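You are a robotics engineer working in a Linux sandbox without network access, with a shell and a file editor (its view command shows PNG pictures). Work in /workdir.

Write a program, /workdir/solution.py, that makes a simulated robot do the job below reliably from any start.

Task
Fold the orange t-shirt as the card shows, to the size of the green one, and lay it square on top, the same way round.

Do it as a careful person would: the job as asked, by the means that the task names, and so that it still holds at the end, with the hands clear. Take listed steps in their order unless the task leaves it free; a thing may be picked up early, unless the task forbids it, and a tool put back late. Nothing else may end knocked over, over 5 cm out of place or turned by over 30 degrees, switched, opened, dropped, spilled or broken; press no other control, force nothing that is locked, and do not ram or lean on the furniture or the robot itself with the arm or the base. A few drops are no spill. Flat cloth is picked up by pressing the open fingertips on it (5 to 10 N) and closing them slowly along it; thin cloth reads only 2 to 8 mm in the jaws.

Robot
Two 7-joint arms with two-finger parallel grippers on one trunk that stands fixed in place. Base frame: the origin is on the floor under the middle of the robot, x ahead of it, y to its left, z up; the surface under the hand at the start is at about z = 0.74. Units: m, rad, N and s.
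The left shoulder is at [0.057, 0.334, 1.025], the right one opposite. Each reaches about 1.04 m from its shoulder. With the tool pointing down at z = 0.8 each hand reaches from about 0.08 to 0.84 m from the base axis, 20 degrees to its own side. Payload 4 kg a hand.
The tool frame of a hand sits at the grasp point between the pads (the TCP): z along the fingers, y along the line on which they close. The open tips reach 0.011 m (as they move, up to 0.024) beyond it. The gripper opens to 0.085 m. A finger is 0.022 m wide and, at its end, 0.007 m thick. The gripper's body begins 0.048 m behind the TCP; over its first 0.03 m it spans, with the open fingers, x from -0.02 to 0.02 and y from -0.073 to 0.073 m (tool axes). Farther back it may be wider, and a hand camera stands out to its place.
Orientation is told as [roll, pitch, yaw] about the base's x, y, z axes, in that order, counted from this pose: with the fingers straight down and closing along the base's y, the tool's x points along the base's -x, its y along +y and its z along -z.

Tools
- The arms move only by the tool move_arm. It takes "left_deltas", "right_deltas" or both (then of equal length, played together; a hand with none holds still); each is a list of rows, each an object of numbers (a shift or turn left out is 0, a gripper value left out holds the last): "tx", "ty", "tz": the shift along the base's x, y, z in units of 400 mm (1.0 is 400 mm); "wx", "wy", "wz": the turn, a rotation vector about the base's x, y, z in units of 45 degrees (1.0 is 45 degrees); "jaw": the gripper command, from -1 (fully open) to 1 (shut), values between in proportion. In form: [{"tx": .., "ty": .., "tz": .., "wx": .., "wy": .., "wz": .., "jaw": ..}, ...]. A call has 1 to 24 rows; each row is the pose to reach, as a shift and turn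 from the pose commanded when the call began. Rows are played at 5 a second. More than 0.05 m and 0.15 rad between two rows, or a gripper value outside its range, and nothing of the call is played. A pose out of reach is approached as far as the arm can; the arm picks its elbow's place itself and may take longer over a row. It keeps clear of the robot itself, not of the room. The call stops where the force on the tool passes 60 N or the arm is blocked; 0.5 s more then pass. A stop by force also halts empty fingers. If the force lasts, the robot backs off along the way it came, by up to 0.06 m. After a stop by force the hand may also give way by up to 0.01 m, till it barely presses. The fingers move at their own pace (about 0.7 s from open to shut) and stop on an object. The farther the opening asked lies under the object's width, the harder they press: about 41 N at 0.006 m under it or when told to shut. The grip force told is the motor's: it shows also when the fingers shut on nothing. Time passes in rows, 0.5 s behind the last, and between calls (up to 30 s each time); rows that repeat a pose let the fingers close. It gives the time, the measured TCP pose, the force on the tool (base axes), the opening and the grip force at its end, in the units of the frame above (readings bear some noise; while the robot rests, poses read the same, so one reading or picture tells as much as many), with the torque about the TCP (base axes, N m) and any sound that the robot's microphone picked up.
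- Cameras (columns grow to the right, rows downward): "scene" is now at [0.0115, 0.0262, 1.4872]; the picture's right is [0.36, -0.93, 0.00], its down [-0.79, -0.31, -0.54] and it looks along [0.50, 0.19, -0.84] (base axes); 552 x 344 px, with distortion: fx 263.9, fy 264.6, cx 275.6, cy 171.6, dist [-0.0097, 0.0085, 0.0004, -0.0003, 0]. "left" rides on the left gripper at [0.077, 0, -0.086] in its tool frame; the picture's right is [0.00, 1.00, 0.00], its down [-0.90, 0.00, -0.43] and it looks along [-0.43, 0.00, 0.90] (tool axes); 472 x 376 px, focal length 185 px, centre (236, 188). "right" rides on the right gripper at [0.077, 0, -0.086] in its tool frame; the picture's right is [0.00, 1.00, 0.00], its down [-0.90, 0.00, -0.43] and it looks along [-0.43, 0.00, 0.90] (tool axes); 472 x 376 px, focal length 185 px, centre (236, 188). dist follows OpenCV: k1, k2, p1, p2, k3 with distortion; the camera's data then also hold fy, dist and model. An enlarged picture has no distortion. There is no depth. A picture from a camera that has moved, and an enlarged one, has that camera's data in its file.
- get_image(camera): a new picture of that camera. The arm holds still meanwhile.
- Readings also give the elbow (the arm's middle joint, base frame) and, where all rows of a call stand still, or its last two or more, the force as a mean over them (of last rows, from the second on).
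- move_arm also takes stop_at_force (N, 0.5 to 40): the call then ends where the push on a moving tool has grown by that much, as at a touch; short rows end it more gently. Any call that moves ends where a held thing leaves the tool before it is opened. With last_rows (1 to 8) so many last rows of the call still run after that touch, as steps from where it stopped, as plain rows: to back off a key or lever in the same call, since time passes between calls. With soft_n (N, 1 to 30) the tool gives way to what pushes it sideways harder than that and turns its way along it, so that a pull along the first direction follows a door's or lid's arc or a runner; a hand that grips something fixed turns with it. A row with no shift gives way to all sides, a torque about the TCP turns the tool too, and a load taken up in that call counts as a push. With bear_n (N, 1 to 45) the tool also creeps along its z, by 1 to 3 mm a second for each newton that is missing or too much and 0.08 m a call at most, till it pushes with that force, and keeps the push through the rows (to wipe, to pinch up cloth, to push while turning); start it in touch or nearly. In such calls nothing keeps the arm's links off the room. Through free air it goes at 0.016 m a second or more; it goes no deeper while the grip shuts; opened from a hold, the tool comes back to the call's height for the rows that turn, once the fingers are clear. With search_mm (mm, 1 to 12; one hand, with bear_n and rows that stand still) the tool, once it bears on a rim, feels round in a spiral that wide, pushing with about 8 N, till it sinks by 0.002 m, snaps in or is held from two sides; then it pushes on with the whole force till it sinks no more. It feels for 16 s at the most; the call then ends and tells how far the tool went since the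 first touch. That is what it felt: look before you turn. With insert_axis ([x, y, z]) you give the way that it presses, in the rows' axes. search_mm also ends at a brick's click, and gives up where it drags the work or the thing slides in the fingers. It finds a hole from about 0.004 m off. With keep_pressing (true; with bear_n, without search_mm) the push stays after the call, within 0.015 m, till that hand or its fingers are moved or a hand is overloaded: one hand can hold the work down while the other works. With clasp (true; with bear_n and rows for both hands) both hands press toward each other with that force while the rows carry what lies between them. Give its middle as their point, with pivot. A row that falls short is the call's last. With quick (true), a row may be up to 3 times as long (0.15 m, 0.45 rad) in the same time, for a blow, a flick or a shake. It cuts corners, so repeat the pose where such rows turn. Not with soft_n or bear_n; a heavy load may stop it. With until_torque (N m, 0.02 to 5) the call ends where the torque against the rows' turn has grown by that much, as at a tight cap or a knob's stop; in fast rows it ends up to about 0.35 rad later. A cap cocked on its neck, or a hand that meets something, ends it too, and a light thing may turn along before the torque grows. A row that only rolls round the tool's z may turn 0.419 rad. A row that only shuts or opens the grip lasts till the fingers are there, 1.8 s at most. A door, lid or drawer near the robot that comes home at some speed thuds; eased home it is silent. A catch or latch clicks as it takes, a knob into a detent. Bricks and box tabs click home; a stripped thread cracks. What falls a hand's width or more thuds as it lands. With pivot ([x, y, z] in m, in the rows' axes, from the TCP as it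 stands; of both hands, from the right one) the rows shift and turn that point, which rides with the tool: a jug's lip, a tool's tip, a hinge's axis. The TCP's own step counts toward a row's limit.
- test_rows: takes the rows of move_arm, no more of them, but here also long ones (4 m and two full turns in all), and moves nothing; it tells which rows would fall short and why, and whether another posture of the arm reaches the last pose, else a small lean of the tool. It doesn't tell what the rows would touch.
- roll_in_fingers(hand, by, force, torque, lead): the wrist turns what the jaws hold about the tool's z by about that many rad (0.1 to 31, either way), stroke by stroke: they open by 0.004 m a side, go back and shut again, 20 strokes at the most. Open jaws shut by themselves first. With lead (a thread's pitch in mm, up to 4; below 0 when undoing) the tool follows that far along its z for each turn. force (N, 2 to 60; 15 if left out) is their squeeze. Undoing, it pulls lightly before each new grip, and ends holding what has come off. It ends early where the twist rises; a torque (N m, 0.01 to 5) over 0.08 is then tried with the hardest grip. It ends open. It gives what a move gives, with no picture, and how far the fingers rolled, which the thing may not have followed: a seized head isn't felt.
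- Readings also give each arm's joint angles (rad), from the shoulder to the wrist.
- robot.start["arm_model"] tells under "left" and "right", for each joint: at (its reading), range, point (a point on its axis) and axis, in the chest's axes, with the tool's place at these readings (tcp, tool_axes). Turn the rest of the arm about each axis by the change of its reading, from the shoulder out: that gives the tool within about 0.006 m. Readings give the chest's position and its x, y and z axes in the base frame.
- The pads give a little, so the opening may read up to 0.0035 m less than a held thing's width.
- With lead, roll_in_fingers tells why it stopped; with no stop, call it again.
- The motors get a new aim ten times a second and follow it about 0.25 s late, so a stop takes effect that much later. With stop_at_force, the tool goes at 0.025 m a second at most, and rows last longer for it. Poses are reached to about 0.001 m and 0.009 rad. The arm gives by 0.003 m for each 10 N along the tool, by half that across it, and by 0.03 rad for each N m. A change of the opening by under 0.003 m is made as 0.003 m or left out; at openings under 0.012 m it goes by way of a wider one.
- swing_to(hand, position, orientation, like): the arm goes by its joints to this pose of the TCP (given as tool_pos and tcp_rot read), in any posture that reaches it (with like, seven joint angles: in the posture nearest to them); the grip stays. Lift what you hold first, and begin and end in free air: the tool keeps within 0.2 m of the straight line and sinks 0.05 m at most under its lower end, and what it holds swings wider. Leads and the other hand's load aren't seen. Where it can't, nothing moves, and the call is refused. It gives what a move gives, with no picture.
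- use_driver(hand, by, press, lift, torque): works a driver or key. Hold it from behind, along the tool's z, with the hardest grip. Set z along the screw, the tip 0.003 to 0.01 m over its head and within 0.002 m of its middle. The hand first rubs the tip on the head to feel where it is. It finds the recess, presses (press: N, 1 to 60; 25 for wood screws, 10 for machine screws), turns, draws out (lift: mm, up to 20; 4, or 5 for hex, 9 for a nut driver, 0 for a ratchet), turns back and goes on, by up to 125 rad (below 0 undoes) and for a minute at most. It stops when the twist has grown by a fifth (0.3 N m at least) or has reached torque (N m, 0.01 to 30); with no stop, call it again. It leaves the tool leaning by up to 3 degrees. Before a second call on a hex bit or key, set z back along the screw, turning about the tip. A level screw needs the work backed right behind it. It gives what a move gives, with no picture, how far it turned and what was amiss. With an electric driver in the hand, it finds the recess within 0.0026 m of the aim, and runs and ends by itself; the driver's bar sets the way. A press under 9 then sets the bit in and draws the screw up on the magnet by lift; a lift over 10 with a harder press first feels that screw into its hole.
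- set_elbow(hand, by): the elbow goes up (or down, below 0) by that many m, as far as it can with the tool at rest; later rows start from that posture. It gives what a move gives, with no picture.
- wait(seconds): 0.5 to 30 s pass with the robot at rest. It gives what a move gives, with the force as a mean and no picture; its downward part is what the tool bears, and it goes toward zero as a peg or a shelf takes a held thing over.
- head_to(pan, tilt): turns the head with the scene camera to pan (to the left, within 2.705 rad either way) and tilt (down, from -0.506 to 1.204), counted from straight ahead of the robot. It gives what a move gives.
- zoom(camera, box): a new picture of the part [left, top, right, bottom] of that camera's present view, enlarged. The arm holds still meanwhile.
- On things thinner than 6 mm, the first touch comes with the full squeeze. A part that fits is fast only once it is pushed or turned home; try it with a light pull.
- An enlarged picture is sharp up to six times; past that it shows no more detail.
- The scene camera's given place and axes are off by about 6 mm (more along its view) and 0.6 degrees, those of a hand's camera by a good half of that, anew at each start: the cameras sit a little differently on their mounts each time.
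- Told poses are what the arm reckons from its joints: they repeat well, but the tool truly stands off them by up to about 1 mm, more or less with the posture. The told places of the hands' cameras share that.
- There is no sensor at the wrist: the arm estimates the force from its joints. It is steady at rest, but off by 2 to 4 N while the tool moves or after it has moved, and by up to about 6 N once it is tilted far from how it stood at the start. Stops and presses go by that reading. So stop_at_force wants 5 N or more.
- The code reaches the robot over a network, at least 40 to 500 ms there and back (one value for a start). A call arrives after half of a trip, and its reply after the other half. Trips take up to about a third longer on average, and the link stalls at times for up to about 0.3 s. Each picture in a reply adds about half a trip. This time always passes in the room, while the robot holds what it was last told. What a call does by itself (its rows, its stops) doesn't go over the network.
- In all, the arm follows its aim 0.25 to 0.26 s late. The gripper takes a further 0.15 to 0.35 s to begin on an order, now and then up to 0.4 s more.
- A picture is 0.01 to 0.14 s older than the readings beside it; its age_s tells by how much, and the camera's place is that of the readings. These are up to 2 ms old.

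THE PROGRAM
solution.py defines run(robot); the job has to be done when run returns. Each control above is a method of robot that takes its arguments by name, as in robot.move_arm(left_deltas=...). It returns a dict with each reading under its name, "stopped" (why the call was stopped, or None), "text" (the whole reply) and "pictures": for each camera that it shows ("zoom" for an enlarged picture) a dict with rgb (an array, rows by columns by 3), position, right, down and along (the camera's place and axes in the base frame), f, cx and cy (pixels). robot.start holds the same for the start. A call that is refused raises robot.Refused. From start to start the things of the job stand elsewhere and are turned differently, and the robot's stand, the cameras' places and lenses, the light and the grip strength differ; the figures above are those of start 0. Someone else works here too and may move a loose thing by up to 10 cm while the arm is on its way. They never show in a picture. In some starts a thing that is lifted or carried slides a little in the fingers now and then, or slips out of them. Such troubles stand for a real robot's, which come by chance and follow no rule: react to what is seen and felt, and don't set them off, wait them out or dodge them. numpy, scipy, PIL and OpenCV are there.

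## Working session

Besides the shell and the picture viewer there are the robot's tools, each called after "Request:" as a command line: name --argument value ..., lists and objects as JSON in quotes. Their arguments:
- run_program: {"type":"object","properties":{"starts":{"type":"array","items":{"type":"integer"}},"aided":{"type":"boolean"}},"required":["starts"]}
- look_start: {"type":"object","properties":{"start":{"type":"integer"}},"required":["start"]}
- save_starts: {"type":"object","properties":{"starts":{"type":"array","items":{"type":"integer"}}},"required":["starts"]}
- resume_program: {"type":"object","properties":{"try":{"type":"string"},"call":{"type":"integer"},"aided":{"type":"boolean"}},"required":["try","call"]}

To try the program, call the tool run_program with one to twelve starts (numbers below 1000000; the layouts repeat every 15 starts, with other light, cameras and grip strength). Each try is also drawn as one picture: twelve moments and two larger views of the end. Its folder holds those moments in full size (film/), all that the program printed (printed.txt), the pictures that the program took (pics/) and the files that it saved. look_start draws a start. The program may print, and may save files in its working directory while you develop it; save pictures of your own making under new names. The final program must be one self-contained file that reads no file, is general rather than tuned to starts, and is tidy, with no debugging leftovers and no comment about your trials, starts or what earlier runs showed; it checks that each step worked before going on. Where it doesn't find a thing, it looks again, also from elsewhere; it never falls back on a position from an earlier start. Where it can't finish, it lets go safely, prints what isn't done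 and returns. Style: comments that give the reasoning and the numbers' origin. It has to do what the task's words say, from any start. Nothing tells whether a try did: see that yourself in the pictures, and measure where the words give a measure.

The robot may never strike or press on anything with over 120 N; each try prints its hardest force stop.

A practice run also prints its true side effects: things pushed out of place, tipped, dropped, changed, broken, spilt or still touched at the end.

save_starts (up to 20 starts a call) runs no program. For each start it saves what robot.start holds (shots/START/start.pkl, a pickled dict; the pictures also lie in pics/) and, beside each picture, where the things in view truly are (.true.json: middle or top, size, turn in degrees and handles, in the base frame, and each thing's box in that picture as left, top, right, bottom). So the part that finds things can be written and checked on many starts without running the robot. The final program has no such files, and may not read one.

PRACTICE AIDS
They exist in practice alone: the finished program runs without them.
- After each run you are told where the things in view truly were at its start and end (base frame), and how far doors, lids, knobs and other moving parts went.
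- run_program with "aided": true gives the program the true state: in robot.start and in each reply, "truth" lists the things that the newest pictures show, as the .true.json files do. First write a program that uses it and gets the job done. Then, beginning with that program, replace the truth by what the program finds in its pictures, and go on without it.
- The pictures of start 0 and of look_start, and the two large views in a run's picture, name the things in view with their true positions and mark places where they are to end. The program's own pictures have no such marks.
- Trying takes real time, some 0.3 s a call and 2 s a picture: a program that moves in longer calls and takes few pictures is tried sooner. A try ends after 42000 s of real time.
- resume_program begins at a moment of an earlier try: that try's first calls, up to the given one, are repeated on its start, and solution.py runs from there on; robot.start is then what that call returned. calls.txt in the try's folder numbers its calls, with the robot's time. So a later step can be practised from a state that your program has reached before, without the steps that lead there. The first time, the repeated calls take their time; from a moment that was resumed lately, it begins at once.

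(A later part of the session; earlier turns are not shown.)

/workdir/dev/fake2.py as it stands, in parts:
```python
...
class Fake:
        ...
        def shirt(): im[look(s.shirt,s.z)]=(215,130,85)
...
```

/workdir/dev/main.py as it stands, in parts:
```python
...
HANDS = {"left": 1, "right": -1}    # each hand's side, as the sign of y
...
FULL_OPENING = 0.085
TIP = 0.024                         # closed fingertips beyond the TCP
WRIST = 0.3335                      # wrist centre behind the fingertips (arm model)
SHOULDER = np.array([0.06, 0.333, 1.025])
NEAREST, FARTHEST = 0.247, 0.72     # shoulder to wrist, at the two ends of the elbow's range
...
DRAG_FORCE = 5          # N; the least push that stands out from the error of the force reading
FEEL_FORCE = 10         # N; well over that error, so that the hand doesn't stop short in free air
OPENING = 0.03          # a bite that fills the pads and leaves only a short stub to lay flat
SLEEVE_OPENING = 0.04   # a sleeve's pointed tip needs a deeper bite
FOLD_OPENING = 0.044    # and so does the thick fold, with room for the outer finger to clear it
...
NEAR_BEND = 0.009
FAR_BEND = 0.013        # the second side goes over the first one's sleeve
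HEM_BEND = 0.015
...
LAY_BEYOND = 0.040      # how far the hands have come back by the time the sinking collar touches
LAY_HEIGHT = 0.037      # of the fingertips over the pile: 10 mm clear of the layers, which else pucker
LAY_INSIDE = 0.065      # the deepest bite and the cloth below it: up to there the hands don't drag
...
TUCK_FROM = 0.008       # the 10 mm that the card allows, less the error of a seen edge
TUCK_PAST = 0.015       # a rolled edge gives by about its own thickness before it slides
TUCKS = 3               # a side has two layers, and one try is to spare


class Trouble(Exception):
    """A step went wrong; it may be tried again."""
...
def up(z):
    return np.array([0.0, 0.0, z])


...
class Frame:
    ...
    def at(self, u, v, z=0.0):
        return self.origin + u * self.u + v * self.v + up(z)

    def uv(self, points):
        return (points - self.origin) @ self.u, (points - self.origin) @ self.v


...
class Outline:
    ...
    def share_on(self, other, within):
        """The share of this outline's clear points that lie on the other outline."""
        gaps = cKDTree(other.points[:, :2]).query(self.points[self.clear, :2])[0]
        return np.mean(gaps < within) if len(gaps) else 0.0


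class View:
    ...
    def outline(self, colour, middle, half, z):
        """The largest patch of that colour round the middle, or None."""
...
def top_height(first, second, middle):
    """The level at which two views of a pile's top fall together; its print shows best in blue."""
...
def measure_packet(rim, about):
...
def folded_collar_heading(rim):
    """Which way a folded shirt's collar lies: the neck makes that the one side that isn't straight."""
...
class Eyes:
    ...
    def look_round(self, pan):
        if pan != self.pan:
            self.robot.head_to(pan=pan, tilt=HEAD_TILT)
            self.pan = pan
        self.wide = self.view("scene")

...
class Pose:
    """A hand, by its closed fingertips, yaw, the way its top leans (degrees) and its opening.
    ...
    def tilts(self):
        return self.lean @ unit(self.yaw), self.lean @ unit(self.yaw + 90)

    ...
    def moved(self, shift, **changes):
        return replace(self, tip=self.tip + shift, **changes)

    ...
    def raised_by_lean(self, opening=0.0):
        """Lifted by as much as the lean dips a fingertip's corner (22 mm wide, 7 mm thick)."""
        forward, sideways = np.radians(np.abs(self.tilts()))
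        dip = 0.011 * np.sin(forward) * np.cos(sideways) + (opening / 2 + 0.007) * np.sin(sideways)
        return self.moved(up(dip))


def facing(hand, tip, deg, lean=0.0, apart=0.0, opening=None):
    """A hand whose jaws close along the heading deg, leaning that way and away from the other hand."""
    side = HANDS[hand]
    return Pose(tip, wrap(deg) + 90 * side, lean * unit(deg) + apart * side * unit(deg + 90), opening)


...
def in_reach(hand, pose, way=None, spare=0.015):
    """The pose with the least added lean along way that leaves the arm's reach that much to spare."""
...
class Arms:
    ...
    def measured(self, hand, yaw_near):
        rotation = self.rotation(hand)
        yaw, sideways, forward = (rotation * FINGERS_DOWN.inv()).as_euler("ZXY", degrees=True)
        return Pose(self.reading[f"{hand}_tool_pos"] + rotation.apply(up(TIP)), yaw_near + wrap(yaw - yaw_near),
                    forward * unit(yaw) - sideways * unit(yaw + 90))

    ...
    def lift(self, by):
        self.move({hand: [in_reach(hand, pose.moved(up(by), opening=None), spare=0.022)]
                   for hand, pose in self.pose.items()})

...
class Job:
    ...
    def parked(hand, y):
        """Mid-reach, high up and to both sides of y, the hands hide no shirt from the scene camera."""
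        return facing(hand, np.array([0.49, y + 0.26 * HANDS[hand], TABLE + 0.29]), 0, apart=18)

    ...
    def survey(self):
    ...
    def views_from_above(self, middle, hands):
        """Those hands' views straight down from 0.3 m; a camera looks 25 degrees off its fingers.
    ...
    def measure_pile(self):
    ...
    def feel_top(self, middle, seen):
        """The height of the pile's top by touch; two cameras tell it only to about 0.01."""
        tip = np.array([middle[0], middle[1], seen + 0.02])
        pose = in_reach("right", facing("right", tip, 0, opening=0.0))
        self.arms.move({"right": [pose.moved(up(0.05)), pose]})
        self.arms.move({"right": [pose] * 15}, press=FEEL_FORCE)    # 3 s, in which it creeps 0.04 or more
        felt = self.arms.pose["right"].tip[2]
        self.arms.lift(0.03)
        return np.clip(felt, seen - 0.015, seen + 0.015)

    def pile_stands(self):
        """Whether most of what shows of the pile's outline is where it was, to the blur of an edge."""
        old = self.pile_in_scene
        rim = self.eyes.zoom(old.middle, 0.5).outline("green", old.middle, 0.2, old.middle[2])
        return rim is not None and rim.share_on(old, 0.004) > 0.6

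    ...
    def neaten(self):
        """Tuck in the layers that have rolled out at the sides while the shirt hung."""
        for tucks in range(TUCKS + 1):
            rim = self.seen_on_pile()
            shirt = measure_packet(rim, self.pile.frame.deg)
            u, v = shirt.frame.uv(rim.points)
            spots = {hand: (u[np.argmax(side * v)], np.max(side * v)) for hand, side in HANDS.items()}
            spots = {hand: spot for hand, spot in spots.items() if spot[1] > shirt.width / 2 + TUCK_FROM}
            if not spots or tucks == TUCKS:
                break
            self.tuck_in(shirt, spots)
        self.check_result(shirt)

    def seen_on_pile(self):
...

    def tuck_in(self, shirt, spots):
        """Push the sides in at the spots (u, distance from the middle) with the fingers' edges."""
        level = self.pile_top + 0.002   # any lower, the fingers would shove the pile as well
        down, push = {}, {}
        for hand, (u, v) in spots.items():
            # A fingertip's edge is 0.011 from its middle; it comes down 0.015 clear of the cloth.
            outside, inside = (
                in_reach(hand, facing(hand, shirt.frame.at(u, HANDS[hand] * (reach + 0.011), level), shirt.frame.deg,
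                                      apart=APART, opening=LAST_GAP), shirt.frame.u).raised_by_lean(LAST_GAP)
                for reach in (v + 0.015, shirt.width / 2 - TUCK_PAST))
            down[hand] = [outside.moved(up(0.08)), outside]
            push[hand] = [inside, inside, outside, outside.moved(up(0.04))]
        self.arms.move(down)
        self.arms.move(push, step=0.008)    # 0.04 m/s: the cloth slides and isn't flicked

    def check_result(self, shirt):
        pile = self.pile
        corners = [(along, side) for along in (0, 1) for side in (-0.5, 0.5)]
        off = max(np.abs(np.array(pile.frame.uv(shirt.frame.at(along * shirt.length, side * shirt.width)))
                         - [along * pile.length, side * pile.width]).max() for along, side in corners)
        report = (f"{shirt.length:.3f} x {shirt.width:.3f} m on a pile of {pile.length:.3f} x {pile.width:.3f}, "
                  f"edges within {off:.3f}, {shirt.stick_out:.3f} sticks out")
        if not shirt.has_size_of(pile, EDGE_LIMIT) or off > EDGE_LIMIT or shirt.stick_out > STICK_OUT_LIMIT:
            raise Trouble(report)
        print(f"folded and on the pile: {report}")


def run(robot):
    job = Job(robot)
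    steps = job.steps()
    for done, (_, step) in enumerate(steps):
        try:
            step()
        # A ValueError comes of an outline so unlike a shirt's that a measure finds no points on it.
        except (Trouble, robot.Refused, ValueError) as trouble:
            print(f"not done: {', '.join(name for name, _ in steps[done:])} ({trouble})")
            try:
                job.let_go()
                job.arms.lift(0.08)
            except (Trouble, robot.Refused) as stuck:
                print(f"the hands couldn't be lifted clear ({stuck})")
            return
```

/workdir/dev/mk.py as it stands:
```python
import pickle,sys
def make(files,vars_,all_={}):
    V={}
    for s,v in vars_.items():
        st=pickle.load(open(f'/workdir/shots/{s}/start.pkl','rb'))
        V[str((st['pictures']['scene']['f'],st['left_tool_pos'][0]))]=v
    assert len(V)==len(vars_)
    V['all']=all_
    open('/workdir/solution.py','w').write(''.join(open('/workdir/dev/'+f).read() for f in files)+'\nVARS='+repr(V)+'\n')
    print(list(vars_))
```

```bash
cd /workdir/dev; python - <<'E'
s=open('main.py').read()
def rep(a,b):
    global s
    assert s.count(a)==1,a
    s=s.replace(a,b)
rep("""FEEL_FORCE = 10         # N; well over that error, so that the hand doesn't stop short in free air
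""","""FEEL_FORCE = 10         # N; well over that error, so that the hand doesn't stop short in free air
PILE_GIVE = 0.006       # how far a fingertip sinks into folded shirts under that push
""")
rep("return np.clip(felt, seen - 0.015, seen + 0.015)","return np.clip(felt, seen - 0.015, seen + 0.015) + PILE_GIVE")
rep("FAR_BEND = 0.013 ","FAR_BEND = 0.012 ")
rep("LAY_HEIGHT = 0.037      # of the fingertips over the pile: 10 mm clear","LAY_HEIGHT = 0.034      # of the fingertips over the pile: 7 mm clear")
rep("TUCKS = 3               # a side has two layers, and one try is to spare\n",
    "TUCK_LEAN = 8           # keeps the wrists apart, and the fingertips still nearly level\nTUCKS = 2               # one for each of the two layers\n")
a=s.index("            u, v = shirt.frame.uv(rim.points)\n            spots = {hand: (u[np.argmax(side")
b=s.index("        self.check_result(shirt)\n")
s=s[:a]+"""            aside = np.abs(shirt.frame.uv(rim.points)[1])
            if aside.max() < shirt.width / 2 + TUCK_FROM or tucks == TUCKS:
                break
            self.tuck_in(rim, rim.points[np.argmax(aside)], shirt.width)
"""+s[b:]
a=s.index("    def tuck_in("); b=s.index("    def check_result(")
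s=s[:a]+'''    def tuck_in(self, rim, spot, width):
        """Push the sides in with the backs of the shut fingers, at that spot and across from it.

        One hand alone would shove the shirt; two, ending evenly about the pile's middle, centre it.
        """
        pile = self.pile.frame
        u = pile.uv(spot)[0]
        level = self.pile_top + 0.002   # any lower, the fingers would shove the pile as well
        down, push = {}, {}
        for hand, side in HANDS.items():
            clear = np.max(side * pile.uv(rim.points)[1]) + 0.015   # as far off the cloth as a look may err
            outside, inside = (
                in_reach(hand, Pose(pile.at(u, side * (v + FINGER), level), pile.deg + 180 * side,
                                    TUCK_LEAN * side * pile.v, 0.0), pile.u).raised_by_lean()
                for v in (clear, width / 2 - TUCK_PAST))
            down[hand] = [outside.moved(up(0.08)), outside]
            push[hand] = [inside, inside, outside, outside.moved(up(0.04))]
        self.arms.move(down)
        self.arms.move(push, step=0.008)    # 0.04 m/s: the cloth slides and isn't flicked

'''+s[b:]
rep("TIP = 0.024                         # closed fingertips beyond the TCP\n","TIP = 0.024                         # closed fingertips beyond the TCP\nFINGER = 0.007                      # a fingertip's thickness\n")
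rep("(22 mm wide, 7 mm thick).\"\"\"","(it is 22 mm wide).\"\"\"")
rep("(opening / 2 + 0.007) * np.sin(sideways)","(opening / 2 + FINGER) * np.sin(sideways)")
open('main.py','w').write(s)
open('t3.py','w').write('''

def run(robot):
    j = Job(robot); j.eyes.look_round(0.0); j.arms.move({h: [j.parked(h, 0.1)] for h in HANDS}); j.measure_pile(); p = j.pile
    j.views_from_above(p.frame.at(p.length / 2, 0), HANDS)
    old = j.arms.move; out = []
    def move(ways, **k):
        old(ways, **k); r = j.arms.reading
        out.append((round(r['time'], 1), [round(1e3 * float(np.linalg.norm(j.arms.measured(h, 0).tip - ways[h][-1].tip))) for h in HANDS], [round(float(r[h + '_joint angles'][6]), 1) for h in HANDS], [np.round(ways[h][-1].tilts()).astype(int).tolist() for h in HANDS]))
        open('log.txt', 'a').write(r['text'] + '\\n\\n')
    j.arms.move = move
    pts = np.array([p.frame.at(u, v) for u in (0, .1, .2) for v in (-.1, .1)])
    class R: points = pts
    try:
        j.tuck_in(R, p.frame.at(0.2, 0.1), 0.178)
        j.views_from_above(p.frame.at(p.length / 2, 0), HANDS)
    except Exception as e: print(repr(e)[:200])
    print('%.4f' % j.pile_top, out[:2])
''')
E
cat main.py t3.py > ../solution.py; python -c "import main"
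```

```text
(no output)
```

Request:
run_program --starts '[0,3,4,6,10,13]' --aided true

```text
start 0: the program ran to its end; ended at 39 s after 19 calls; force stops 0; side effects: none; picture: runs/034_start0/film.png
truly, at the start (base frame, m): orange t-shirt middle [0.53, 0.116, 0.742], its own corners (two of the hem, then the upper outer ends) [[0.715, -0.101, 0.742], [0.383, -0.129, 0.742], [0.268, 0.209, 0.743], [0.771, 0.252, 0.743]], the middle of its top edge [0.512, 0.318, 0.742], 100% lying open; folded green t-shirt middle [0.492, -0.331, 0.78], turned -72.0 degrees; folded blue t-shirt middle [0.49, -0.325, 0.759], turned -75.0 degrees; pile board middle [0.489, -0.329, 0.744], turned -74.0 degrees; folding card middle [0.787, -0.369, 0.873], turned -86.0 degrees
truly, at the end (base frame, m): orange t-shirt middle [0.53, 0.116, 0.742], its own corners (two of the hem, then the upper outer ends) [[0.715, -0.101, 0.742], [0.383, -0.129, 0.742], [0.268, 0.209, 0.743], [0.771, 0.252, 0.743]], the middle of its top edge [0.512, 0.318, 0.742], 100% lying open; folded green t-shirt middle [0.492, -0.331, 0.78], turned -72.0 degrees; folded blue t-shirt middle [0.49, -0.325, 0.759], turned -75.0 degrees; pile board middle [0.489, -0.329, 0.744], turned -74.0 degrees; folding card middle [0.787, -0.369, 0.873], turned -86.0 degrees
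0.7911 [(28.4, [2, 1], [-1.1, 0.7], [[0, -8], [0, 8]]), (33.2, [1, 0], [-1.1, 0.6], [[0, -8], [0, 8]])]

start 3: the program crashed; ended at 11 s after 9 calls; force stops 1, the hardest at 60 N; side effects: ts pile is still touched; picture: runs/034_start3/film.png
truly, at the start (base frame, m): orange t-shirt middle [0.529, 0.103, 0.742], its own corners (two of the hem, then the upper outer ends) [[0.388, 0.351, 0.742], [0.719, 0.317, 0.742], [0.769, -0.037, 0.743], [0.267, 0.015, 0.743]], the middle of its top edge [0.509, -0.098, 0.742], 100% lying open; folded green t-shirt middle [0.474, -0.307, 0.78], turned -63.0 degrees; folded blue t-shirt middle [0.47, -0.308, 0.759], turned -66.0 degrees; pile board middle [0.47, -0.306, 0.744], turned -64.0 degrees
truly, at the end (base frame, m): orange t-shirt middle [0.529, 0.103, 0.742], its own corners (two of the hem, then the upper outer ends) [[0.388, 0.351, 0.742], [0.719, 0.317, 0.742], [0.769, -0.037, 0.743], [0.267, 0.015, 0.743]], the middle of its top edge [0.509, -0.098, 0.742], 100% lying open; folded green t-shirt middle [0.474, -0.307, 0.78], turned -63.0 degrees; folded blue t-shirt middle [0.471, -0.308, 0.759], turned -66.0 degrees; pile board middle [0.47, -0.306, 0.744], turned -64.0 degrees; folding card middle [0.777, -0.351, 0.873], turned -87.0 degrees
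Traceback (most recent call last):
  File "solution.py", line 1146, in run
    j = Job(robot); j.eyes.look_round(0.0); j.arms.move({h: [j.parked(h, 0.1)] for h in HANDS}); j.measure_pile(); p = j.pile
                                                                                                 ~~~~~~~~~~~~~~^^
  File "solution.py", line 723, in measure_pile
    self.pile_top = self.feel_top(rim.middle, top_height(scene, above, rim.middle))
                    ~~~~~~~~~~~~~^^^^^^^^^^^^^^^^^^^^^^^^^^^^^^^^^^^^^^^^^^^^^^^^^^
  File "solution.py", line 735, in feel_top
    self.arms.move({"right": [pose.moved(up(0.05)), pose]})
    ~~~~~~~~~~~~~~^^^^^^^^^^^^^^^^^^^^^^^^^^^^^^^^^^^^^^^^^
  File "solution.py", line 548, in move
    raise Trouble(f"a move ended early: {stopped or 'out of reach'}")
<run_path>.Trouble: a move ended early: stopped in row 7 (right hand): the force on the tool passed its limit at 60 N (the readings are from after the stop); the commanded pose is now the measured one

start 4: the program crashed; ended at 8 s after 7 calls; force stops 0; side effects: none; picture: runs/034_start4/film.png
truly, at the start (base frame, m): orange t-shirt middle [0.53, 0.166, 0.742], its own corners (two of the hem, then the upper outer ends) [[0.712, -0.054, 0.742], [0.379, -0.077, 0.742], [0.27, 0.263, 0.743], [0.774, 0.298, 0.743]], the middle of its top edge [0.516, 0.368, 0.742], 100% lying open; folded green t-shirt middle [0.415, -0.25, 0.78], turned -112.0 degrees; folded blue t-shirt middle [0.414, -0.242, 0.759], turned -115.0 degrees; pile board middle [0.414, -0.246, 0.744], turned -113.0 degrees
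truly, at the end (base frame, m): orange t-shirt middle [0.53, 0.166, 0.742], its own corners (two of the hem, then the upper outer ends) [[0.712, -0.054, 0.742], [0.379, -0.077, 0.742], [0.27, 0.263, 0.743], [0.774, 0.298, 0.743]], the middle of its top edge [0.516, 0.368, 0.742], 100% lying open; folded green t-shirt middle [0.415, -0.25, 0.78], turned -112.0 degrees; folded blue t-shirt middle [0.414, -0.242, 0.759], turned -115.0 degrees; pile board middle [0.414, -0.246, 0.744], turned -113.0 degrees; folding card middle [0.778, -0.317, 0.873], turned -82.0 degrees
Traceback (most recent call last):
  File "solution.py", line 1146, in run
    j = Job(robot); j.eyes.look_round(0.0); j.arms.move({h: [j.parked(h, 0.1)] for h in HANDS}); j.measure_pile(); p = j.pile
                                            ~~~~~~~~~~~^^^^^^^^^^^^^^^^^^^^^^^^^^^^^^^^^^^^^^^^
  File "solution.py", line 548, in move
    raise Trouble(f"a move ended early: {stopped or 'out of reach'}")
<run_path>.Trouble: a move ended early: out of reach

start 6: the program crashed; ended at 7 s after 7 calls; force stops 0; side effects: none; picture: runs/034_start6/film.png
truly, at the start (base frame, m): orange t-shirt middle [0.529, 0.216, 0.742], its own corners (two of the hem, then the upper outer ends) [[0.717, 0.001, 0.742], [0.386, -0.03, 0.742], [0.267, 0.306, 0.743], [0.77, 0.354, 0.743]], the middle of its top edge [0.51, 0.418, 0.742], 100% lying open; folded green t-shirt middle [0.382, -0.214, 0.78], turned -93.0 degrees; folded blue t-shirt middle [0.38, -0.214, 0.759], turned -95.0 degrees; pile board middle [0.379, -0.211, 0.744], turned -94.0 degrees
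truly, at the end (base frame, m): orange t-shirt middle [0.529, 0.216, 0.742], its own corners (two of the hem, then the upper outer ends) [[0.717, 0.001, 0.742], [0.386, -0.03, 0.742], [0.267, 0.306, 0.743], [0.77, 0.354, 0.743]], the middle of its top edge [0.51, 0.418, 0.742], 100% lying open; folded green t-shirt middle [0.382, -0.214, 0.78], turned -93.0 degrees; folded blue t-shirt middle [0.38, -0.214, 0.759], turned -95.0 degrees; pile board middle [0.379, -0.211, 0.744], turned -94.0 degrees; folding card middle [0.798, -0.269, 0.873], turned -88.0 degrees
Traceback (most recent call last):
  File "solution.py", line 1146, in run
    j = Job(robot); j.eyes.look_round(0.0); j.arms.move({h: [j.parked(h, 0.1)] for h in HANDS}); j.measure_pile(); p = j.pile
                                            ~~~~~~~~~~~^^^^^^^^^^^^^^^^^^^^^^^^^^^^^^^^^^^^^^^^
  File "solution.py", line 548, in move
    raise Trouble(f"a move ended early: {stopped or 'out of reach'}")
<run_path>.Trouble: a move ended early: out of reach

start 10: the program crashed; ended at 19 s after 11 calls; force stops 0; side effects: none; picture: runs/034_start10/film.png
truly, at the start (base frame, m): orange t-shirt middle [0.529, 0.103, 0.742], its own corners (two of the hem, then the upper outer ends) [[0.385, 0.35, 0.742], [0.716, 0.319, 0.742], [0.77, -0.034, 0.743], [0.268, 0.012, 0.743]], the middle of its top edge [0.511, -0.098, 0.742], 100% lying open
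truly, at the end (base frame, m): orange t-shirt middle [0.529, 0.103, 0.742], its own corners (two of the hem, then the upper outer ends) [[0.385, 0.35, 0.742], [0.716, 0.319, 0.742], [0.77, -0.034, 0.743], [0.268, 0.012, 0.743]], the middle of its top edge [0.511, -0.098, 0.742], 100% lying open; folded green t-shirt middle [0.471, -0.37, 0.78], turned -118.0 degrees; folded blue t-shirt middle [0.469, -0.362, 0.759], turned -121.0 degrees; pile board middle [0.47, -0.366, 0.744], turned -119.0 degrees; folding card middle [0.827, -0.374, 0.873], turned -84.0 degrees
Traceback (most recent call last):
  File "solution.py", line 1146, in run
    j = Job(robot); j.eyes.look_round(0.0); j.arms.move({h: [j.parked(h, 0.1)] for h in HANDS}); j.measure_pile(); p = j.pile
                                                                                                 ~~~~~~~~~~~~~~^^
  File "solution.py", line 727, in measure_pile
    raise Trouble("the cameras disagree on where the pile stands")
<run_path>.Trouble: the cameras disagree on where the pile stands

start 13: the program crashed; ended at 8 s after 7 calls; force stops 0; side effects: none; picture: runs/034_start13/film.png
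truly, at the start (base frame, m): orange t-shirt middle [0.53, 0.116, 0.742], its own corners (two of the hem, then the upper outer ends) [[0.697, -0.116, 0.742], [0.364, -0.116, 0.742], [0.278, 0.231, 0.743], [0.782, 0.231, 0.743]], the middle of its top edge [0.53, 0.319, 0.742], 100% lying open; folded green t-shirt middle [0.496, -0.359, 0.78], turned -103.0 degrees; folded blue t-shirt middle [0.495, -0.358, 0.759], turned -105.0 degrees; pile board middle [0.494, -0.355, 0.744], turned -104.0 degrees
truly, at the end (base frame, m): orange t-shirt middle [0.53, 0.116, 0.742], its own corners (two of the hem, then the upper outer ends) [[0.697, -0.116, 0.742], [0.364, -0.116, 0.742], [0.278, 0.231, 0.743], [0.782, 0.231, 0.743]], the middle of its top edge [0.53, 0.319, 0.742], 100% lying open; folded green t-shirt middle [0.496, -0.359, 0.78], turned -103.0 degrees; folded blue t-shirt middle [0.495, -0.358, 0.759], turned -105.0 degrees; pile board middle [0.494, -0.355, 0.744], turned -104.0 degrees
Traceback (most recent call last):
  File "solution.py", line 1146, in run
    j = Job(robot); j.eyes.look_round(0.0); j.arms.move({h: [j.parked(h, 0.1)] for h in HANDS}); j.measure_pile(); p = j.pile
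                                            ~~~~~~~~~~~^^^^^^^^^^^^^^^^^^^^^^^^^^^^^^^^^^^^^^^^
  File "solution.py", line 548, in move
    raise Trouble(f"a move ended early: {stopped or 'out of reach'}")
<run_path>.Trouble: a move ended early: out of reach
```

```bash
cd /workdir/dev; cp main_029.py ../solution.py; ls ../runs | tail -7
```

```text
033_start9
034_start0
034_start10
034_start13
034_start3
034_start4
034_start6
```

```bash
cd /workdir/dev; python - <<'E'
s=open('main.py').read()
a=s.index("        self.pile_top = self.feel_top("); b=s.index("    def pile_stands(")
s=s[:a]+'''        seen = top_height(scene, above, rim.middle)
        rims = [view.outline("green", rim.middle, 0.2, seen) for view in (above, scene)]
        if None in rims or rims[0].share_on(rims[1], 0.012) < 0.7:
            raise Trouble("the cameras disagree on where the pile stands")
        self.pile_top = self.feel_top(rim.middle, seen)
        # The rounded sides show half a folded shirt's thickness under the top.
        rim, self.pile_in_scene = (view.outline("green", rim.middle, 0.2, self.pile_top - 0.011)
                                   for view in (above, scene))
        self.pile = measure_packet(rim, folded_collar_heading(rim))

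    def feel_top(self, middle, seen):
        """The height of the pile's top by touch; two cameras tell it only to about 0.01."""
        tip = np.array([middle[0], middle[1], seen + 0.035])
        pose = in_reach("right", facing("right", tip, 0, opening=0.0))
        self.arms.move({"right": [pose.moved(up(0.05)), pose]})
        self.arms.move({"right": [pose] * 20}, press=FEEL_FORCE)    # 4 s, in which it creeps 0.06 or more
        felt = self.arms.pose["right"].tip[2]
        self.arms.lift(0.03)
        if abs(felt - seen) > 0.02:
            raise Trouble("the pile's top isn't where it was seen")
        return felt + PILE_GIVE

'''+s[b:]
open('main.py','w').write(s)
t=open('t3.py').read().replace("j.eyes.look_round(0.0); j.arms.move({h: [j.parked(h, 0.1)] for h in HANDS}); j.measure_pile();","j.survey();")
open('t3.py','w').write(t)
E
cat main.py t3.py > ../solution.py; python -c "import main"
```

```text
(no output)
```

Request:
run_program --starts '[3,6,10,13]' --aided true

```text
start 3: the program ran to its end; ended at 82 s after 29 calls; force stops 0; side effects: none; picture: runs/035_start3/film.png
truly, at the start (base frame, m): orange t-shirt middle [0.529, 0.103, 0.742], its own corners (two of the hem, then the upper outer ends) [[0.388, 0.351, 0.742], [0.719, 0.317, 0.742], [0.769, -0.037, 0.743], [0.267, 0.015, 0.743]], the middle of its top edge [0.509, -0.098, 0.742], 100% lying open; folded green t-shirt middle [0.474, -0.307, 0.78], turned -63.0 degrees; folded blue t-shirt middle [0.47, -0.308, 0.759], turned -66.0 degrees; pile board middle [0.47, -0.306, 0.744], turned -64.0 degrees
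truly, at the end (base frame, m): orange t-shirt middle [0.529, 0.103, 0.742], its own corners (two of the hem, then the upper outer ends) [[0.388, 0.351, 0.742], [0.719, 0.317, 0.742], [0.769, -0.037, 0.743], [0.267, 0.015, 0.743]], the middle of its top edge [0.509, -0.098, 0.742], 100% lying open; folded green t-shirt middle [0.474, -0.307, 0.78], turned -63.0 degrees; folded blue t-shirt middle [0.471, -0.308, 0.759], turned -66.0 degrees; pile board middle [0.47, -0.306, 0.744], turned -64.0 degrees; folding card middle [0.777, -0.351, 0.873], turned -87.0 degrees
0.7909 [(73.3, [1, 1], [-1.2, 0.5], [[0, -8], [0, 8]]), (77.9, [1, 1], [-1.2, 0.5], [[0, -8], [0, 8]])]

start 6: the program ran to its end; ended at 70 s after 29 calls; force stops 0; side effects: none; picture: runs/035_start6/film.png
truly, at the start (base frame, m): orange t-shirt middle [0.529, 0.216, 0.742], its own corners (two of the hem, then the upper outer ends) [[0.717, 0.001, 0.742], [0.386, -0.03, 0.742], [0.267, 0.306, 0.743], [0.77, 0.354, 0.743]], the middle of its top edge [0.51, 0.418, 0.742], 100% lying open; folded green t-shirt middle [0.382, -0.214, 0.78], turned -93.0 degrees; folded blue t-shirt middle [0.38, -0.214, 0.759], turned -95.0 degrees; pile board middle [0.379, -0.211, 0.744], turned -94.0 degrees
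truly, at the end (base frame, m): orange t-shirt middle [0.529, 0.216, 0.742], its own corners (two of the hem, then the upper outer ends) [[0.717, 0.001, 0.742], [0.386, -0.03, 0.742], [0.267, 0.306, 0.743], [0.77, 0.354, 0.743]], the middle of its top edge [0.51, 0.418, 0.742], 100% lying open; folded green t-shirt middle [0.382, -0.214, 0.78], turned -93.0 degrees; folded blue t-shirt middle [0.38, -0.214, 0.759], turned -95.0 degrees; pile board middle [0.379, -0.211, 0.744], turned -94.0 degrees
0.7902 [(61.7, [1, 1], [-0.7, -0.0], [[0, -8], [0, 8]]), (66.3, [1, 0], [-0.7, -0.0], [[0, -8], [0, 8]])]

start 10: the program ran to its end; ended at 93 s after 29 calls; force stops 0; side effects: none; picture: runs/035_start10/film.png
truly, at the start (base frame, m): orange t-shirt middle [0.529, 0.103, 0.742], its own corners (two of the hem, then the upper outer ends) [[0.385, 0.35, 0.742], [0.716, 0.319, 0.742], [0.77, -0.034, 0.743], [0.268, 0.012, 0.743]], the middle of its top edge [0.511, -0.098, 0.742], 100% lying open
truly, at the end (base frame, m): orange t-shirt middle [0.529, 0.103, 0.742], its own corners (two of the hem, then the upper outer ends) [[0.385, 0.35, 0.742], [0.716, 0.319, 0.742], [0.77, -0.034, 0.743], [0.268, 0.012, 0.743]], the middle of its top edge [0.511, -0.098, 0.742], 100% lying open; folded green t-shirt middle [0.471, -0.37, 0.78], turned -118.0 degrees; folded blue t-shirt middle [0.469, -0.362, 0.759], turned -121.0 degrees; pile board middle [0.47, -0.366, 0.744], turned -119.0 degrees; folding card middle [0.827, -0.374, 0.873], turned -84.0 degrees
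0.7904 [(82.5, [2, 1], [-0.5, 0.1], [[23, -8], [0, 8]]), (87.2, [1, 1], [-0.5, 0.1], [[23, -8], [0, 8]])]

start 13: the program ran to its end; ended at 77 s after 29 calls; force stops 0; side effects: none; picture: runs/035_start13/film.png
truly, at the start (base frame, m): orange t-shirt middle [0.53, 0.116, 0.742], its own corners (two of the hem, then the upper outer ends) [[0.697, -0.116, 0.742], [0.364, -0.116, 0.742], [0.278, 0.231, 0.743], [0.782, 0.231, 0.743]], the middle of its top edge [0.53, 0.319, 0.742], 100% lying open; folded green t-shirt middle [0.496, -0.359, 0.78], turned -103.0 degrees; folded blue t-shirt middle [0.495, -0.358, 0.759], turned -105.0 degrees; pile board middle [0.494, -0.355, 0.744], turned -104.0 degrees
truly, at the end (base frame, m): orange t-shirt middle [0.53, 0.116, 0.742], its own corners (two of the hem, then the upper outer ends) [[0.697, -0.116, 0.742], [0.364, -0.116, 0.742], [0.278, 0.231, 0.743], [0.782, 0.231, 0.743]], the middle of its top edge [0.53, 0.319, 0.742], 100% lying open; folded green t-shirt middle [0.496, -0.359, 0.78], turned -103.0 degrees; folded blue t-shirt middle [0.495, -0.358, 0.759], turned -105.0 degrees; pile board middle [0.494, -0.355, 0.744], turned -104.0 degrees; folding card middle [0.809, -0.366, 0.873], turned -98.0 degrees
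0.7910 [(68.3, [2, 1], [-0.7, 0.2], [[18, -8], [0, 8]]), (72.8, [1, 1], [-0.7, 0.2], [[18, -8], [0, 8]])]
```

```bash
cd /workdir/dev; cp main_029.py ../solution.py
```

```text
(no output)
```

```bash
cd /workdir/dev; cp main.py main_036.py; python -c "
from mk import make; make(['main.py','h2.py'],{s:{} for s in [0,1,2,3,4,6,7,8,10,12,13,14]},dict(TUCK_FROM=0.0,TUCKS=1))"; tail -c 200 ../solution.py
```

```text
[0, 1, 2, 3, 4, 6, 7, 8, 10, 12, 13, 14]
'(263.6, 0.5416)': {}, '(229.7, 0.4722)': {}, '(222.2, 0.4734)': {}, '(285.7, 0.4259)': {}, '(274.0, 0.4755)': {}, '(249.9, 0.4905)': {}, '(290.4, 0.4663)': {}, 'all': {'TUCK_FROM': 0.0, 'TUCKS': 1}}
```

Request:
run_program --starts '[0,1,2,3,4,6,7,8,10,12,13,14]' --aided true

```text
start 0: the program ran to its end; ended at 243 s after 112 calls; force stops 0; side effects: none; picture: runs/036_start0/film.png
truly, at the start (base frame, m): orange t-shirt middle [0.53, 0.116, 0.742], its own corners (two of the hem, then the upper outer ends) [[0.715, -0.101, 0.742], [0.383, -0.129, 0.742], [0.268, 0.209, 0.743], [0.771, 0.252, 0.743]], the middle of its top edge [0.512, 0.318, 0.742], 100% lying open; folded green t-shirt middle [0.492, -0.331, 0.78], turned -72.0 degrees; folded blue t-shirt middle [0.49, -0.325, 0.759], turned -75.0 degrees; pile board middle [0.489, -0.329, 0.744], turned -74.0 degrees; folding card middle [0.787, -0.369, 0.873], turned -86.0 degrees
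truly, at the end (base frame, m): orange t-shirt middle [0.477, -0.334, 0.804], its own corners (two of the hem, then the upper outer ends) [[0.562, -0.262, 0.795], [0.579, -0.357, 0.803], [0.496, -0.282, 0.806], [0.518, -0.38, 0.808]], the middle of its top edge [0.586, -0.288, 0.792], 26% lying open; folded green t-shirt middle [0.492, -0.331, 0.78], turned -72.0 degrees; folded blue t-shirt middle [0.49, -0.325, 0.759], turned -75.0 degrees; pile board middle [0.489, -0.329, 0.744], turned -74.0 degrees; folding card middle [0.787, -0.369, 0.873], turned -86.0 degrees
folded and on the pile: 0.233 x 0.169 m on a pile of 0.220 x 0.180, edges within 0.010, 0.008 sticks out

start 1: the program ran to its end; ended at 246 s after 115 calls; force stops 0; side effects: none; picture: runs/036_start1/film.png
truly, at the start (base frame, m): orange t-shirt middle [0.53, 0.153, 0.742], its own corners (two of the hem, then the upper outer ends) [[0.381, 0.397, 0.742], [0.713, 0.372, 0.742], [0.772, 0.02, 0.743], [0.269, 0.058, 0.743]], the middle of its top edge [0.514, -0.048, 0.742], 100% lying open; folded green t-shirt middle [0.415, -0.273, 0.78], turned -106.0 degrees; folded blue t-shirt middle [0.413, -0.269, 0.759], turned -109.0 degrees; pile board middle [0.413, -0.269, 0.744], turned -107.0 degrees
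truly, at the end (base frame, m): orange t-shirt middle [0.408, -0.268, 0.805], its own corners (two of the hem, then the upper outer ends) [[0.519, -0.257, 0.795], [0.496, -0.34, 0.798], [0.448, -0.227, 0.8], [0.433, -0.314, 0.816]], the middle of its top edge [0.515, -0.286, 0.795], 25% lying open; folded green t-shirt middle [0.415, -0.273, 0.78], turned -106.0 degrees; folded blue t-shirt middle [0.413, -0.269, 0.759], turned -109.0 degrees; pile board middle [0.413, -0.269, 0.744], turned -107.0 degrees; folding card middle [0.743, -0.307, 0.873], turned -91.0 degrees
folded and on the pile: 0.229 x 0.170 m on a pile of 0.219 x 0.178, edges within 0.015, 0.006 sticks out

start 2: the program ran to its end; ended at 189 s after 109 calls; force stops 0; side effects: none; picture: runs/036_start2/film.png
truly, at the start (base frame, m): orange t-shirt middle [0.58, 0.203, 0.742], its own corners (two of the hem, then the upper outer ends) [[0.408, 0.431, 0.742], [0.74, 0.44, 0.742], [0.836, 0.096, 0.743], [0.331, 0.082, 0.743]], the middle of its top edge [0.586, 0.001, 0.742], 100% lying open; folded green t-shirt middle [0.486, -0.223, 0.78], turned -106.0 degrees; folded blue t-shirt middle [0.484, -0.22, 0.759], turned -109.0 degrees; pile board middle [0.484, -0.22, 0.744], turned -107.0 degrees
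truly, at the end (base frame, m): orange t-shirt middle [0.475, -0.221, 0.805], its own corners (two of the hem, then the upper outer ends) [[0.587, -0.215, 0.8], [0.564, -0.278, 0.799], [0.507, -0.173, 0.799], [0.495, -0.27, 0.804]], the middle of its top edge [0.582, -0.254, 0.794], 25% lying open; folded green t-shirt middle [0.486, -0.223, 0.78], turned -106.0 degrees; folded blue t-shirt middle [0.484, -0.22, 0.759], turned -109.0 degrees; pile board middle [0.484, -0.22, 0.744], turned -107.0 degrees; folding card middle [0.86, -0.255, 0.873], turned -94.0 degrees
folded and on the pile: 0.227 x 0.176 m on a pile of 0.220 x 0.179, edges within 0.005, 0.005 sticks out

start 3: the program ran to its end; ended at 209 s after 109 calls; force stops 0; side effects: none; picture: runs/036_start3/film.png
truly, at the start (base frame, m): orange t-shirt middle [0.529, 0.103, 0.742], its own corners (two of the hem, then the upper outer ends) [[0.388, 0.351, 0.742], [0.719, 0.317, 0.742], [0.769, -0.037, 0.743], [0.267, 0.015, 0.743]], the middle of its top edge [0.509, -0.098, 0.742], 100% lying open; folded green t-shirt middle [0.474, -0.307, 0.78], turned -63.0 degrees; folded blue t-shirt middle [0.47, -0.308, 0.759], turned -66.0 degrees; pile board middle [0.47, -0.306, 0.744], turned -64.0 degrees
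truly, at the end (base frame, m): orange t-shirt middle [0.463, -0.31, 0.804], its own corners (two of the hem, then the upper outer ends) [[0.537, -0.23, 0.795], [0.568, -0.312, 0.799], [0.458, -0.242, 0.806], [0.517, -0.329, 0.811]], the middle of its top edge [0.562, -0.247, 0.792], 27% lying open; folded green t-shirt middle [0.474, -0.307, 0.78], turned -63.0 degrees; folded blue t-shirt middle [0.471, -0.308, 0.759], turned -66.0 degrees; pile board middle [0.47, -0.306, 0.744], turned -64.0 degrees; folding card middle [0.777, -0.351, 0.873], turned -87.0 degrees
folded and on the pile: 0.230 x 0.178 m on a pile of 0.218 x 0.178, edges within 0.012, 0.008 sticks out

start 4: the program ran to its end; ended at 206 s after 115 calls; force stops 0; side effects: none; picture: runs/036_start4/film.png
truly, at the start (base frame, m): orange t-shirt middle [0.53, 0.166, 0.742], its own corners (two of the hem, then the upper outer ends) [[0.712, -0.054, 0.742], [0.379, -0.077, 0.742], [0.27, 0.263, 0.743], [0.774, 0.298, 0.743]], the middle of its top edge [0.516, 0.368, 0.742], 100% lying open; folded green t-shirt middle [0.415, -0.25, 0.78], turned -112.0 degrees; folded blue t-shirt middle [0.414, -0.242, 0.759], turned -115.0 degrees; pile board middle [0.414, -0.246, 0.744], turned -113.0 degrees
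truly, at the end (base frame, m): orange t-shirt middle [0.399, -0.242, 0.805], its own corners (two of the hem, then the upper outer ends) [[0.507, -0.225, 0.795], [0.463, -0.315, 0.795], [0.457, -0.214, 0.807], [0.421, -0.299, 0.804]], the middle of its top edge [0.507, -0.294, 0.792], 27% lying open; folded green t-shirt middle [0.415, -0.25, 0.78], turned -112.0 degrees; folded blue t-shirt middle [0.414, -0.242, 0.759], turned -115.0 degrees; pile board middle [0.414, -0.246, 0.744], turned -113.0 degrees; folding card middle [0.778, -0.317, 0.873], turned -82.0 degrees
folded and on the pile: 0.236 x 0.177 m on a pile of 0.223 x 0.181, edges within 0.012, 0.006 sticks out

start 6: the program ran to its end; ended at 183 s after 112 calls; force stops 0; side effects: none; picture: runs/036_start6/film.png
truly, at the start (base frame, m): orange t-shirt middle [0.529, 0.216, 0.742], its own corners (two of the hem, then the upper outer ends) [[0.717, 0.001, 0.742], [0.386, -0.03, 0.742], [0.267, 0.306, 0.743], [0.77, 0.354, 0.743]], the middle of its top edge [0.51, 0.418, 0.742], 100% lying open; folded green t-shirt middle [0.382, -0.214, 0.78], turned -93.0 degrees; folded blue t-shirt middle [0.38, -0.214, 0.759], turned -95.0 degrees; pile board middle [0.379, -0.211, 0.744], turned -94.0 degrees
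truly, at the end (base frame, m): orange t-shirt middle [0.367, -0.21, 0.804], its own corners (two of the hem, then the upper outer ends) [[0.464, -0.179, 0.798], [0.455, -0.248, 0.795], [0.399, -0.162, 0.804], [0.401, -0.261, 0.801]], the middle of its top edge [0.486, -0.209, 0.792], 26% lying open; folded green t-shirt middle [0.382, -0.214, 0.78], turned -93.0 degrees; folded blue t-shirt middle [0.38, -0.214, 0.759], turned -95.0 degrees; pile board middle [0.379, -0.211, 0.744], turned -94.0 degrees
folded and on the pile: 0.237 x 0.169 m on a pile of 0.222 x 0.181, edges within 0.011, 0.008 sticks out

start 7: the program ran to its end; ended at 209 s after 116 calls; force stops 0; side effects: none; picture: runs/036_start7/film.png
truly, at the start (base frame, m): orange t-shirt middle [0.53, 0.116, 0.742], its own corners (two of the hem, then the upper outer ends) [[0.697, -0.116, 0.742], [0.364, -0.116, 0.742], [0.278, 0.231, 0.743], [0.782, 0.231, 0.743]], the middle of its top edge [0.53, 0.319, 0.742], 100% lying open; folded green t-shirt middle [0.478, -0.302, 0.78], turned -96.0 degrees; folded blue t-shirt middle [0.477, -0.304, 0.759], turned -99.0 degrees; pile board middle [0.476, -0.298, 0.744], turned -97.0 degrees; folding card middle [0.779, -0.354, 0.873], turned -91.0 degrees
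truly, at the end (base frame, m): orange t-shirt middle [0.461, -0.3, 0.805], its own corners (two of the hem, then the upper outer ends) [[0.559, -0.265, 0.797], [0.532, -0.359, 0.8], [0.503, -0.254, 0.809], [0.488, -0.347, 0.812]], the middle of its top edge [0.585, -0.316, 0.792], 28% lying open; folded green t-shirt middle [0.478, -0.302, 0.78], turned -96.0 degrees; folded blue t-shirt middle [0.476, -0.304, 0.759], turned -99.0 degrees; pile board middle [0.476, -0.298, 0.744], turned -97.0 degrees; folding card middle [0.779, -0.354, 0.873], turned -91.0 degrees
folded and on the pile: 0.242 x 0.175 m on a pile of 0.221 x 0.180, edges within 0.014, 0.007 sticks out

start 8: the program ran to its end; ended at 229 s after 112 calls; force stops 0; side effects: none; picture: runs/036_start8/film.png
truly, at the start (base frame, m): orange t-shirt middle [0.53, 0.116, 0.742], its own corners (two of the hem, then the upper outer ends) [[0.707, -0.108, 0.742], [0.374, -0.123, 0.742], [0.272, 0.219, 0.743], [0.777, 0.242, 0.743]], the middle of its top edge [0.52, 0.318, 0.742], 100% lying open; folded green t-shirt middle [0.473, -0.371, 0.78], turned -77.0 degrees; folded blue t-shirt middle [0.472, -0.362, 0.759], turned -80.0 degrees; pile board middle [0.469, -0.369, 0.744], turned -79.0 degrees; folding card middle [0.757, -0.362, 0.873], turned -91.0 degrees
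truly, at the end (base frame, m): orange t-shirt middle [0.463, -0.372, 0.804], its own corners (two of the hem, then the upper outer ends) [[0.552, -0.307, 0.798], [0.565, -0.387, 0.798], [0.487, -0.318, 0.809], [0.502, -0.417, 0.801]], the middle of its top edge [0.578, -0.348, 0.792], 27% lying open; folded green t-shirt middle [0.473, -0.371, 0.78], turned -77.0 degrees; folded blue t-shirt middle [0.472, -0.362, 0.759], turned -80.0 degrees; pile board middle [0.469, -0.369, 0.744], turned -79.0 degrees; folding card middle [0.757, -0.362, 0.873], turned -91.0 degrees
folded and on the pile: 0.232 x 0.179 m on a pile of 0.222 x 0.182, edges within 0.011, 0.005 sticks out

start 10: the program ran to its end; ended at 250 s after 110 calls; force stops 0; side effects: none; picture: runs/036_start10/film.png
truly, at the start (base frame, m): orange t-shirt middle [0.529, 0.103, 0.742], its own corners (two of the hem, then the upper outer ends) [[0.385, 0.35, 0.742], [0.716, 0.319, 0.742], [0.77, -0.034, 0.743], [0.268, 0.012, 0.743]], the middle of its top edge [0.511, -0.098, 0.742], 100% lying open
truly, at the end (base frame, m): orange t-shirt middle [0.46, -0.357, 0.806], its own corners (two of the hem, then the upper outer ends) [[0.58, -0.376, 0.801], [0.527, -0.439, 0.806], [0.512, -0.32, 0.805], [0.476, -0.413, 0.816]], the middle of its top edge [0.561, -0.396, 0.799], 24% lying open; folded green t-shirt middle [0.471, -0.37, 0.78], turned -118.0 degrees; folded blue t-shirt middle [0.469, -0.362, 0.759], turned -121.0 degrees; pile board middle [0.47, -0.366, 0.744], turned -119.0 degrees; folding card middle [0.827, -0.374, 0.873], turned -84.0 degrees
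folded and on the pile: 0.227 x 0.167 m on a pile of 0.221 x 0.180, edges within 0.018, 0.007 sticks out

start 12: the program ran to its end; ended at 201 s after 115 calls; force stops 0; side effects: none; picture: runs/036_start12/film.png
truly, at the start (base frame, m): orange t-shirt middle [0.53, 0.116, 0.742], its own corners (two of the hem, then the upper outer ends) [[0.711, -0.104, 0.742], [0.379, -0.126, 0.742], [0.27, 0.214, 0.743], [0.774, 0.247, 0.743]], the middle of its top edge [0.516, 0.318, 0.742], 100% lying open; folded green t-shirt middle [0.455, -0.347, 0.78], turned -82.0 degrees; folded blue t-shirt middle [0.455, -0.338, 0.759], turned -84.0 degrees; pile board middle [0.452, -0.344, 0.744], turned -83.0 degrees; folding card middle [0.777, -0.362, 0.873], turned -89.0 degrees
truly, at the end (base frame, m): orange t-shirt middle [0.443, -0.349, 0.804], its own corners (two of the hem, then the upper outer ends) [[0.534, -0.286, 0.799], [0.544, -0.386, 0.796], [0.462, -0.3, 0.803], [0.482, -0.398, 0.8]], the middle of its top edge [0.557, -0.317, 0.792], 27% lying open; folded green t-shirt middle [0.455, -0.347, 0.78], turned -82.0 degrees; folded blue t-shirt middle [0.455, -0.338, 0.759], turned -84.0 degrees; pile board middle [0.452, -0.344, 0.744], turned -83.0 degrees; folding card middle [0.777, -0.362, 0.873], turned -89.0 degrees
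folded and on the pile: 0.233 x 0.175 m on a pile of 0.220 x 0.179, edges within 0.010, 0.009 sticks out

start 13: the program ran to its end; ended at 208 s after 110 calls; force stops 0; side effects: none; picture: runs/036_start13/film.png
truly, at the start (base frame, m): orange t-shirt middle [0.53, 0.116, 0.742], its own corners (two of the hem, then the upper outer ends) [[0.697, -0.116, 0.742], [0.364, -0.116, 0.742], [0.278, 0.231, 0.743], [0.782, 0.231, 0.743]], the middle of its top edge [0.53, 0.319, 0.742], 100% lying open; folded green t-shirt middle [0.496, -0.359, 0.78], turned -103.0 degrees; folded blue t-shirt middle [0.495, -0.358, 0.759], turned -105.0 degrees; pile board middle [0.494, -0.355, 0.744], turned -104.0 degrees
truly, at the end (base frame, m): orange t-shirt middle [0.485, -0.351, 0.805], its own corners (two of the hem, then the upper outer ends) [[0.593, -0.333, 0.797], [0.571, -0.41, 0.804], [0.521, -0.312, 0.804], [0.499, -0.406, 0.802]], the middle of its top edge [0.603, -0.366, 0.792], 25% lying open; folded green t-shirt middle [0.496, -0.359, 0.78], turned -103.0 degrees; folded blue t-shirt middle [0.495, -0.358, 0.759], turned -105.0 degrees; pile board middle [0.494, -0.355, 0.744], turned -104.0 degrees; folding card middle [0.809, -0.366, 0.873], turned -98.0 degrees
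folded and on the pile: 0.230 x 0.163 m on a pile of 0.220 x 0.179, edges within 0.017, 0.005 sticks out

start 14: the program ran to its end; ended at 192 s after 103 calls; force stops 0; side effects: none; picture: runs/036_start14/film.png
truly, at the start (base frame, m): orange t-shirt middle [0.53, 0.103, 0.742], its own corners (two of the hem, then the upper outer ends) [[0.383, 0.348, 0.742], [0.715, 0.321, 0.742], [0.772, -0.032, 0.743], [0.269, 0.01, 0.743]], the middle of its top edge [0.513, -0.098, 0.742], 100% lying open; folded green t-shirt middle [0.41, -0.3, 0.78], turned -72.0 degrees; folded blue t-shirt middle [0.408, -0.294, 0.759], turned -74.0 degrees; pile board middle [0.407, -0.298, 0.744], turned -73.0 degrees
truly, at the end (base frame, m): orange t-shirt middle [0.392, -0.303, 0.805], its own corners (two of the hem, then the upper outer ends) [[0.478, -0.231, 0.795], [0.501, -0.302, 0.798], [0.394, -0.24, 0.801], [0.446, -0.327, 0.805]], the middle of its top edge [0.498, -0.266, 0.792], 25% lying open; folded green t-shirt middle [0.41, -0.3, 0.78], turned -72.0 degrees; folded blue t-shirt middle [0.408, -0.294, 0.759], turned -74.0 degrees; pile board middle [0.407, -0.298, 0.744], turned -73.0 degrees; folding card middle [0.763, -0.371, 0.873], turned -84.0 degrees
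folded and on the pile: 0.225 x 0.170 m on a pile of 0.219 x 0.178, edges within 0.011, 0.003 sticks out
```

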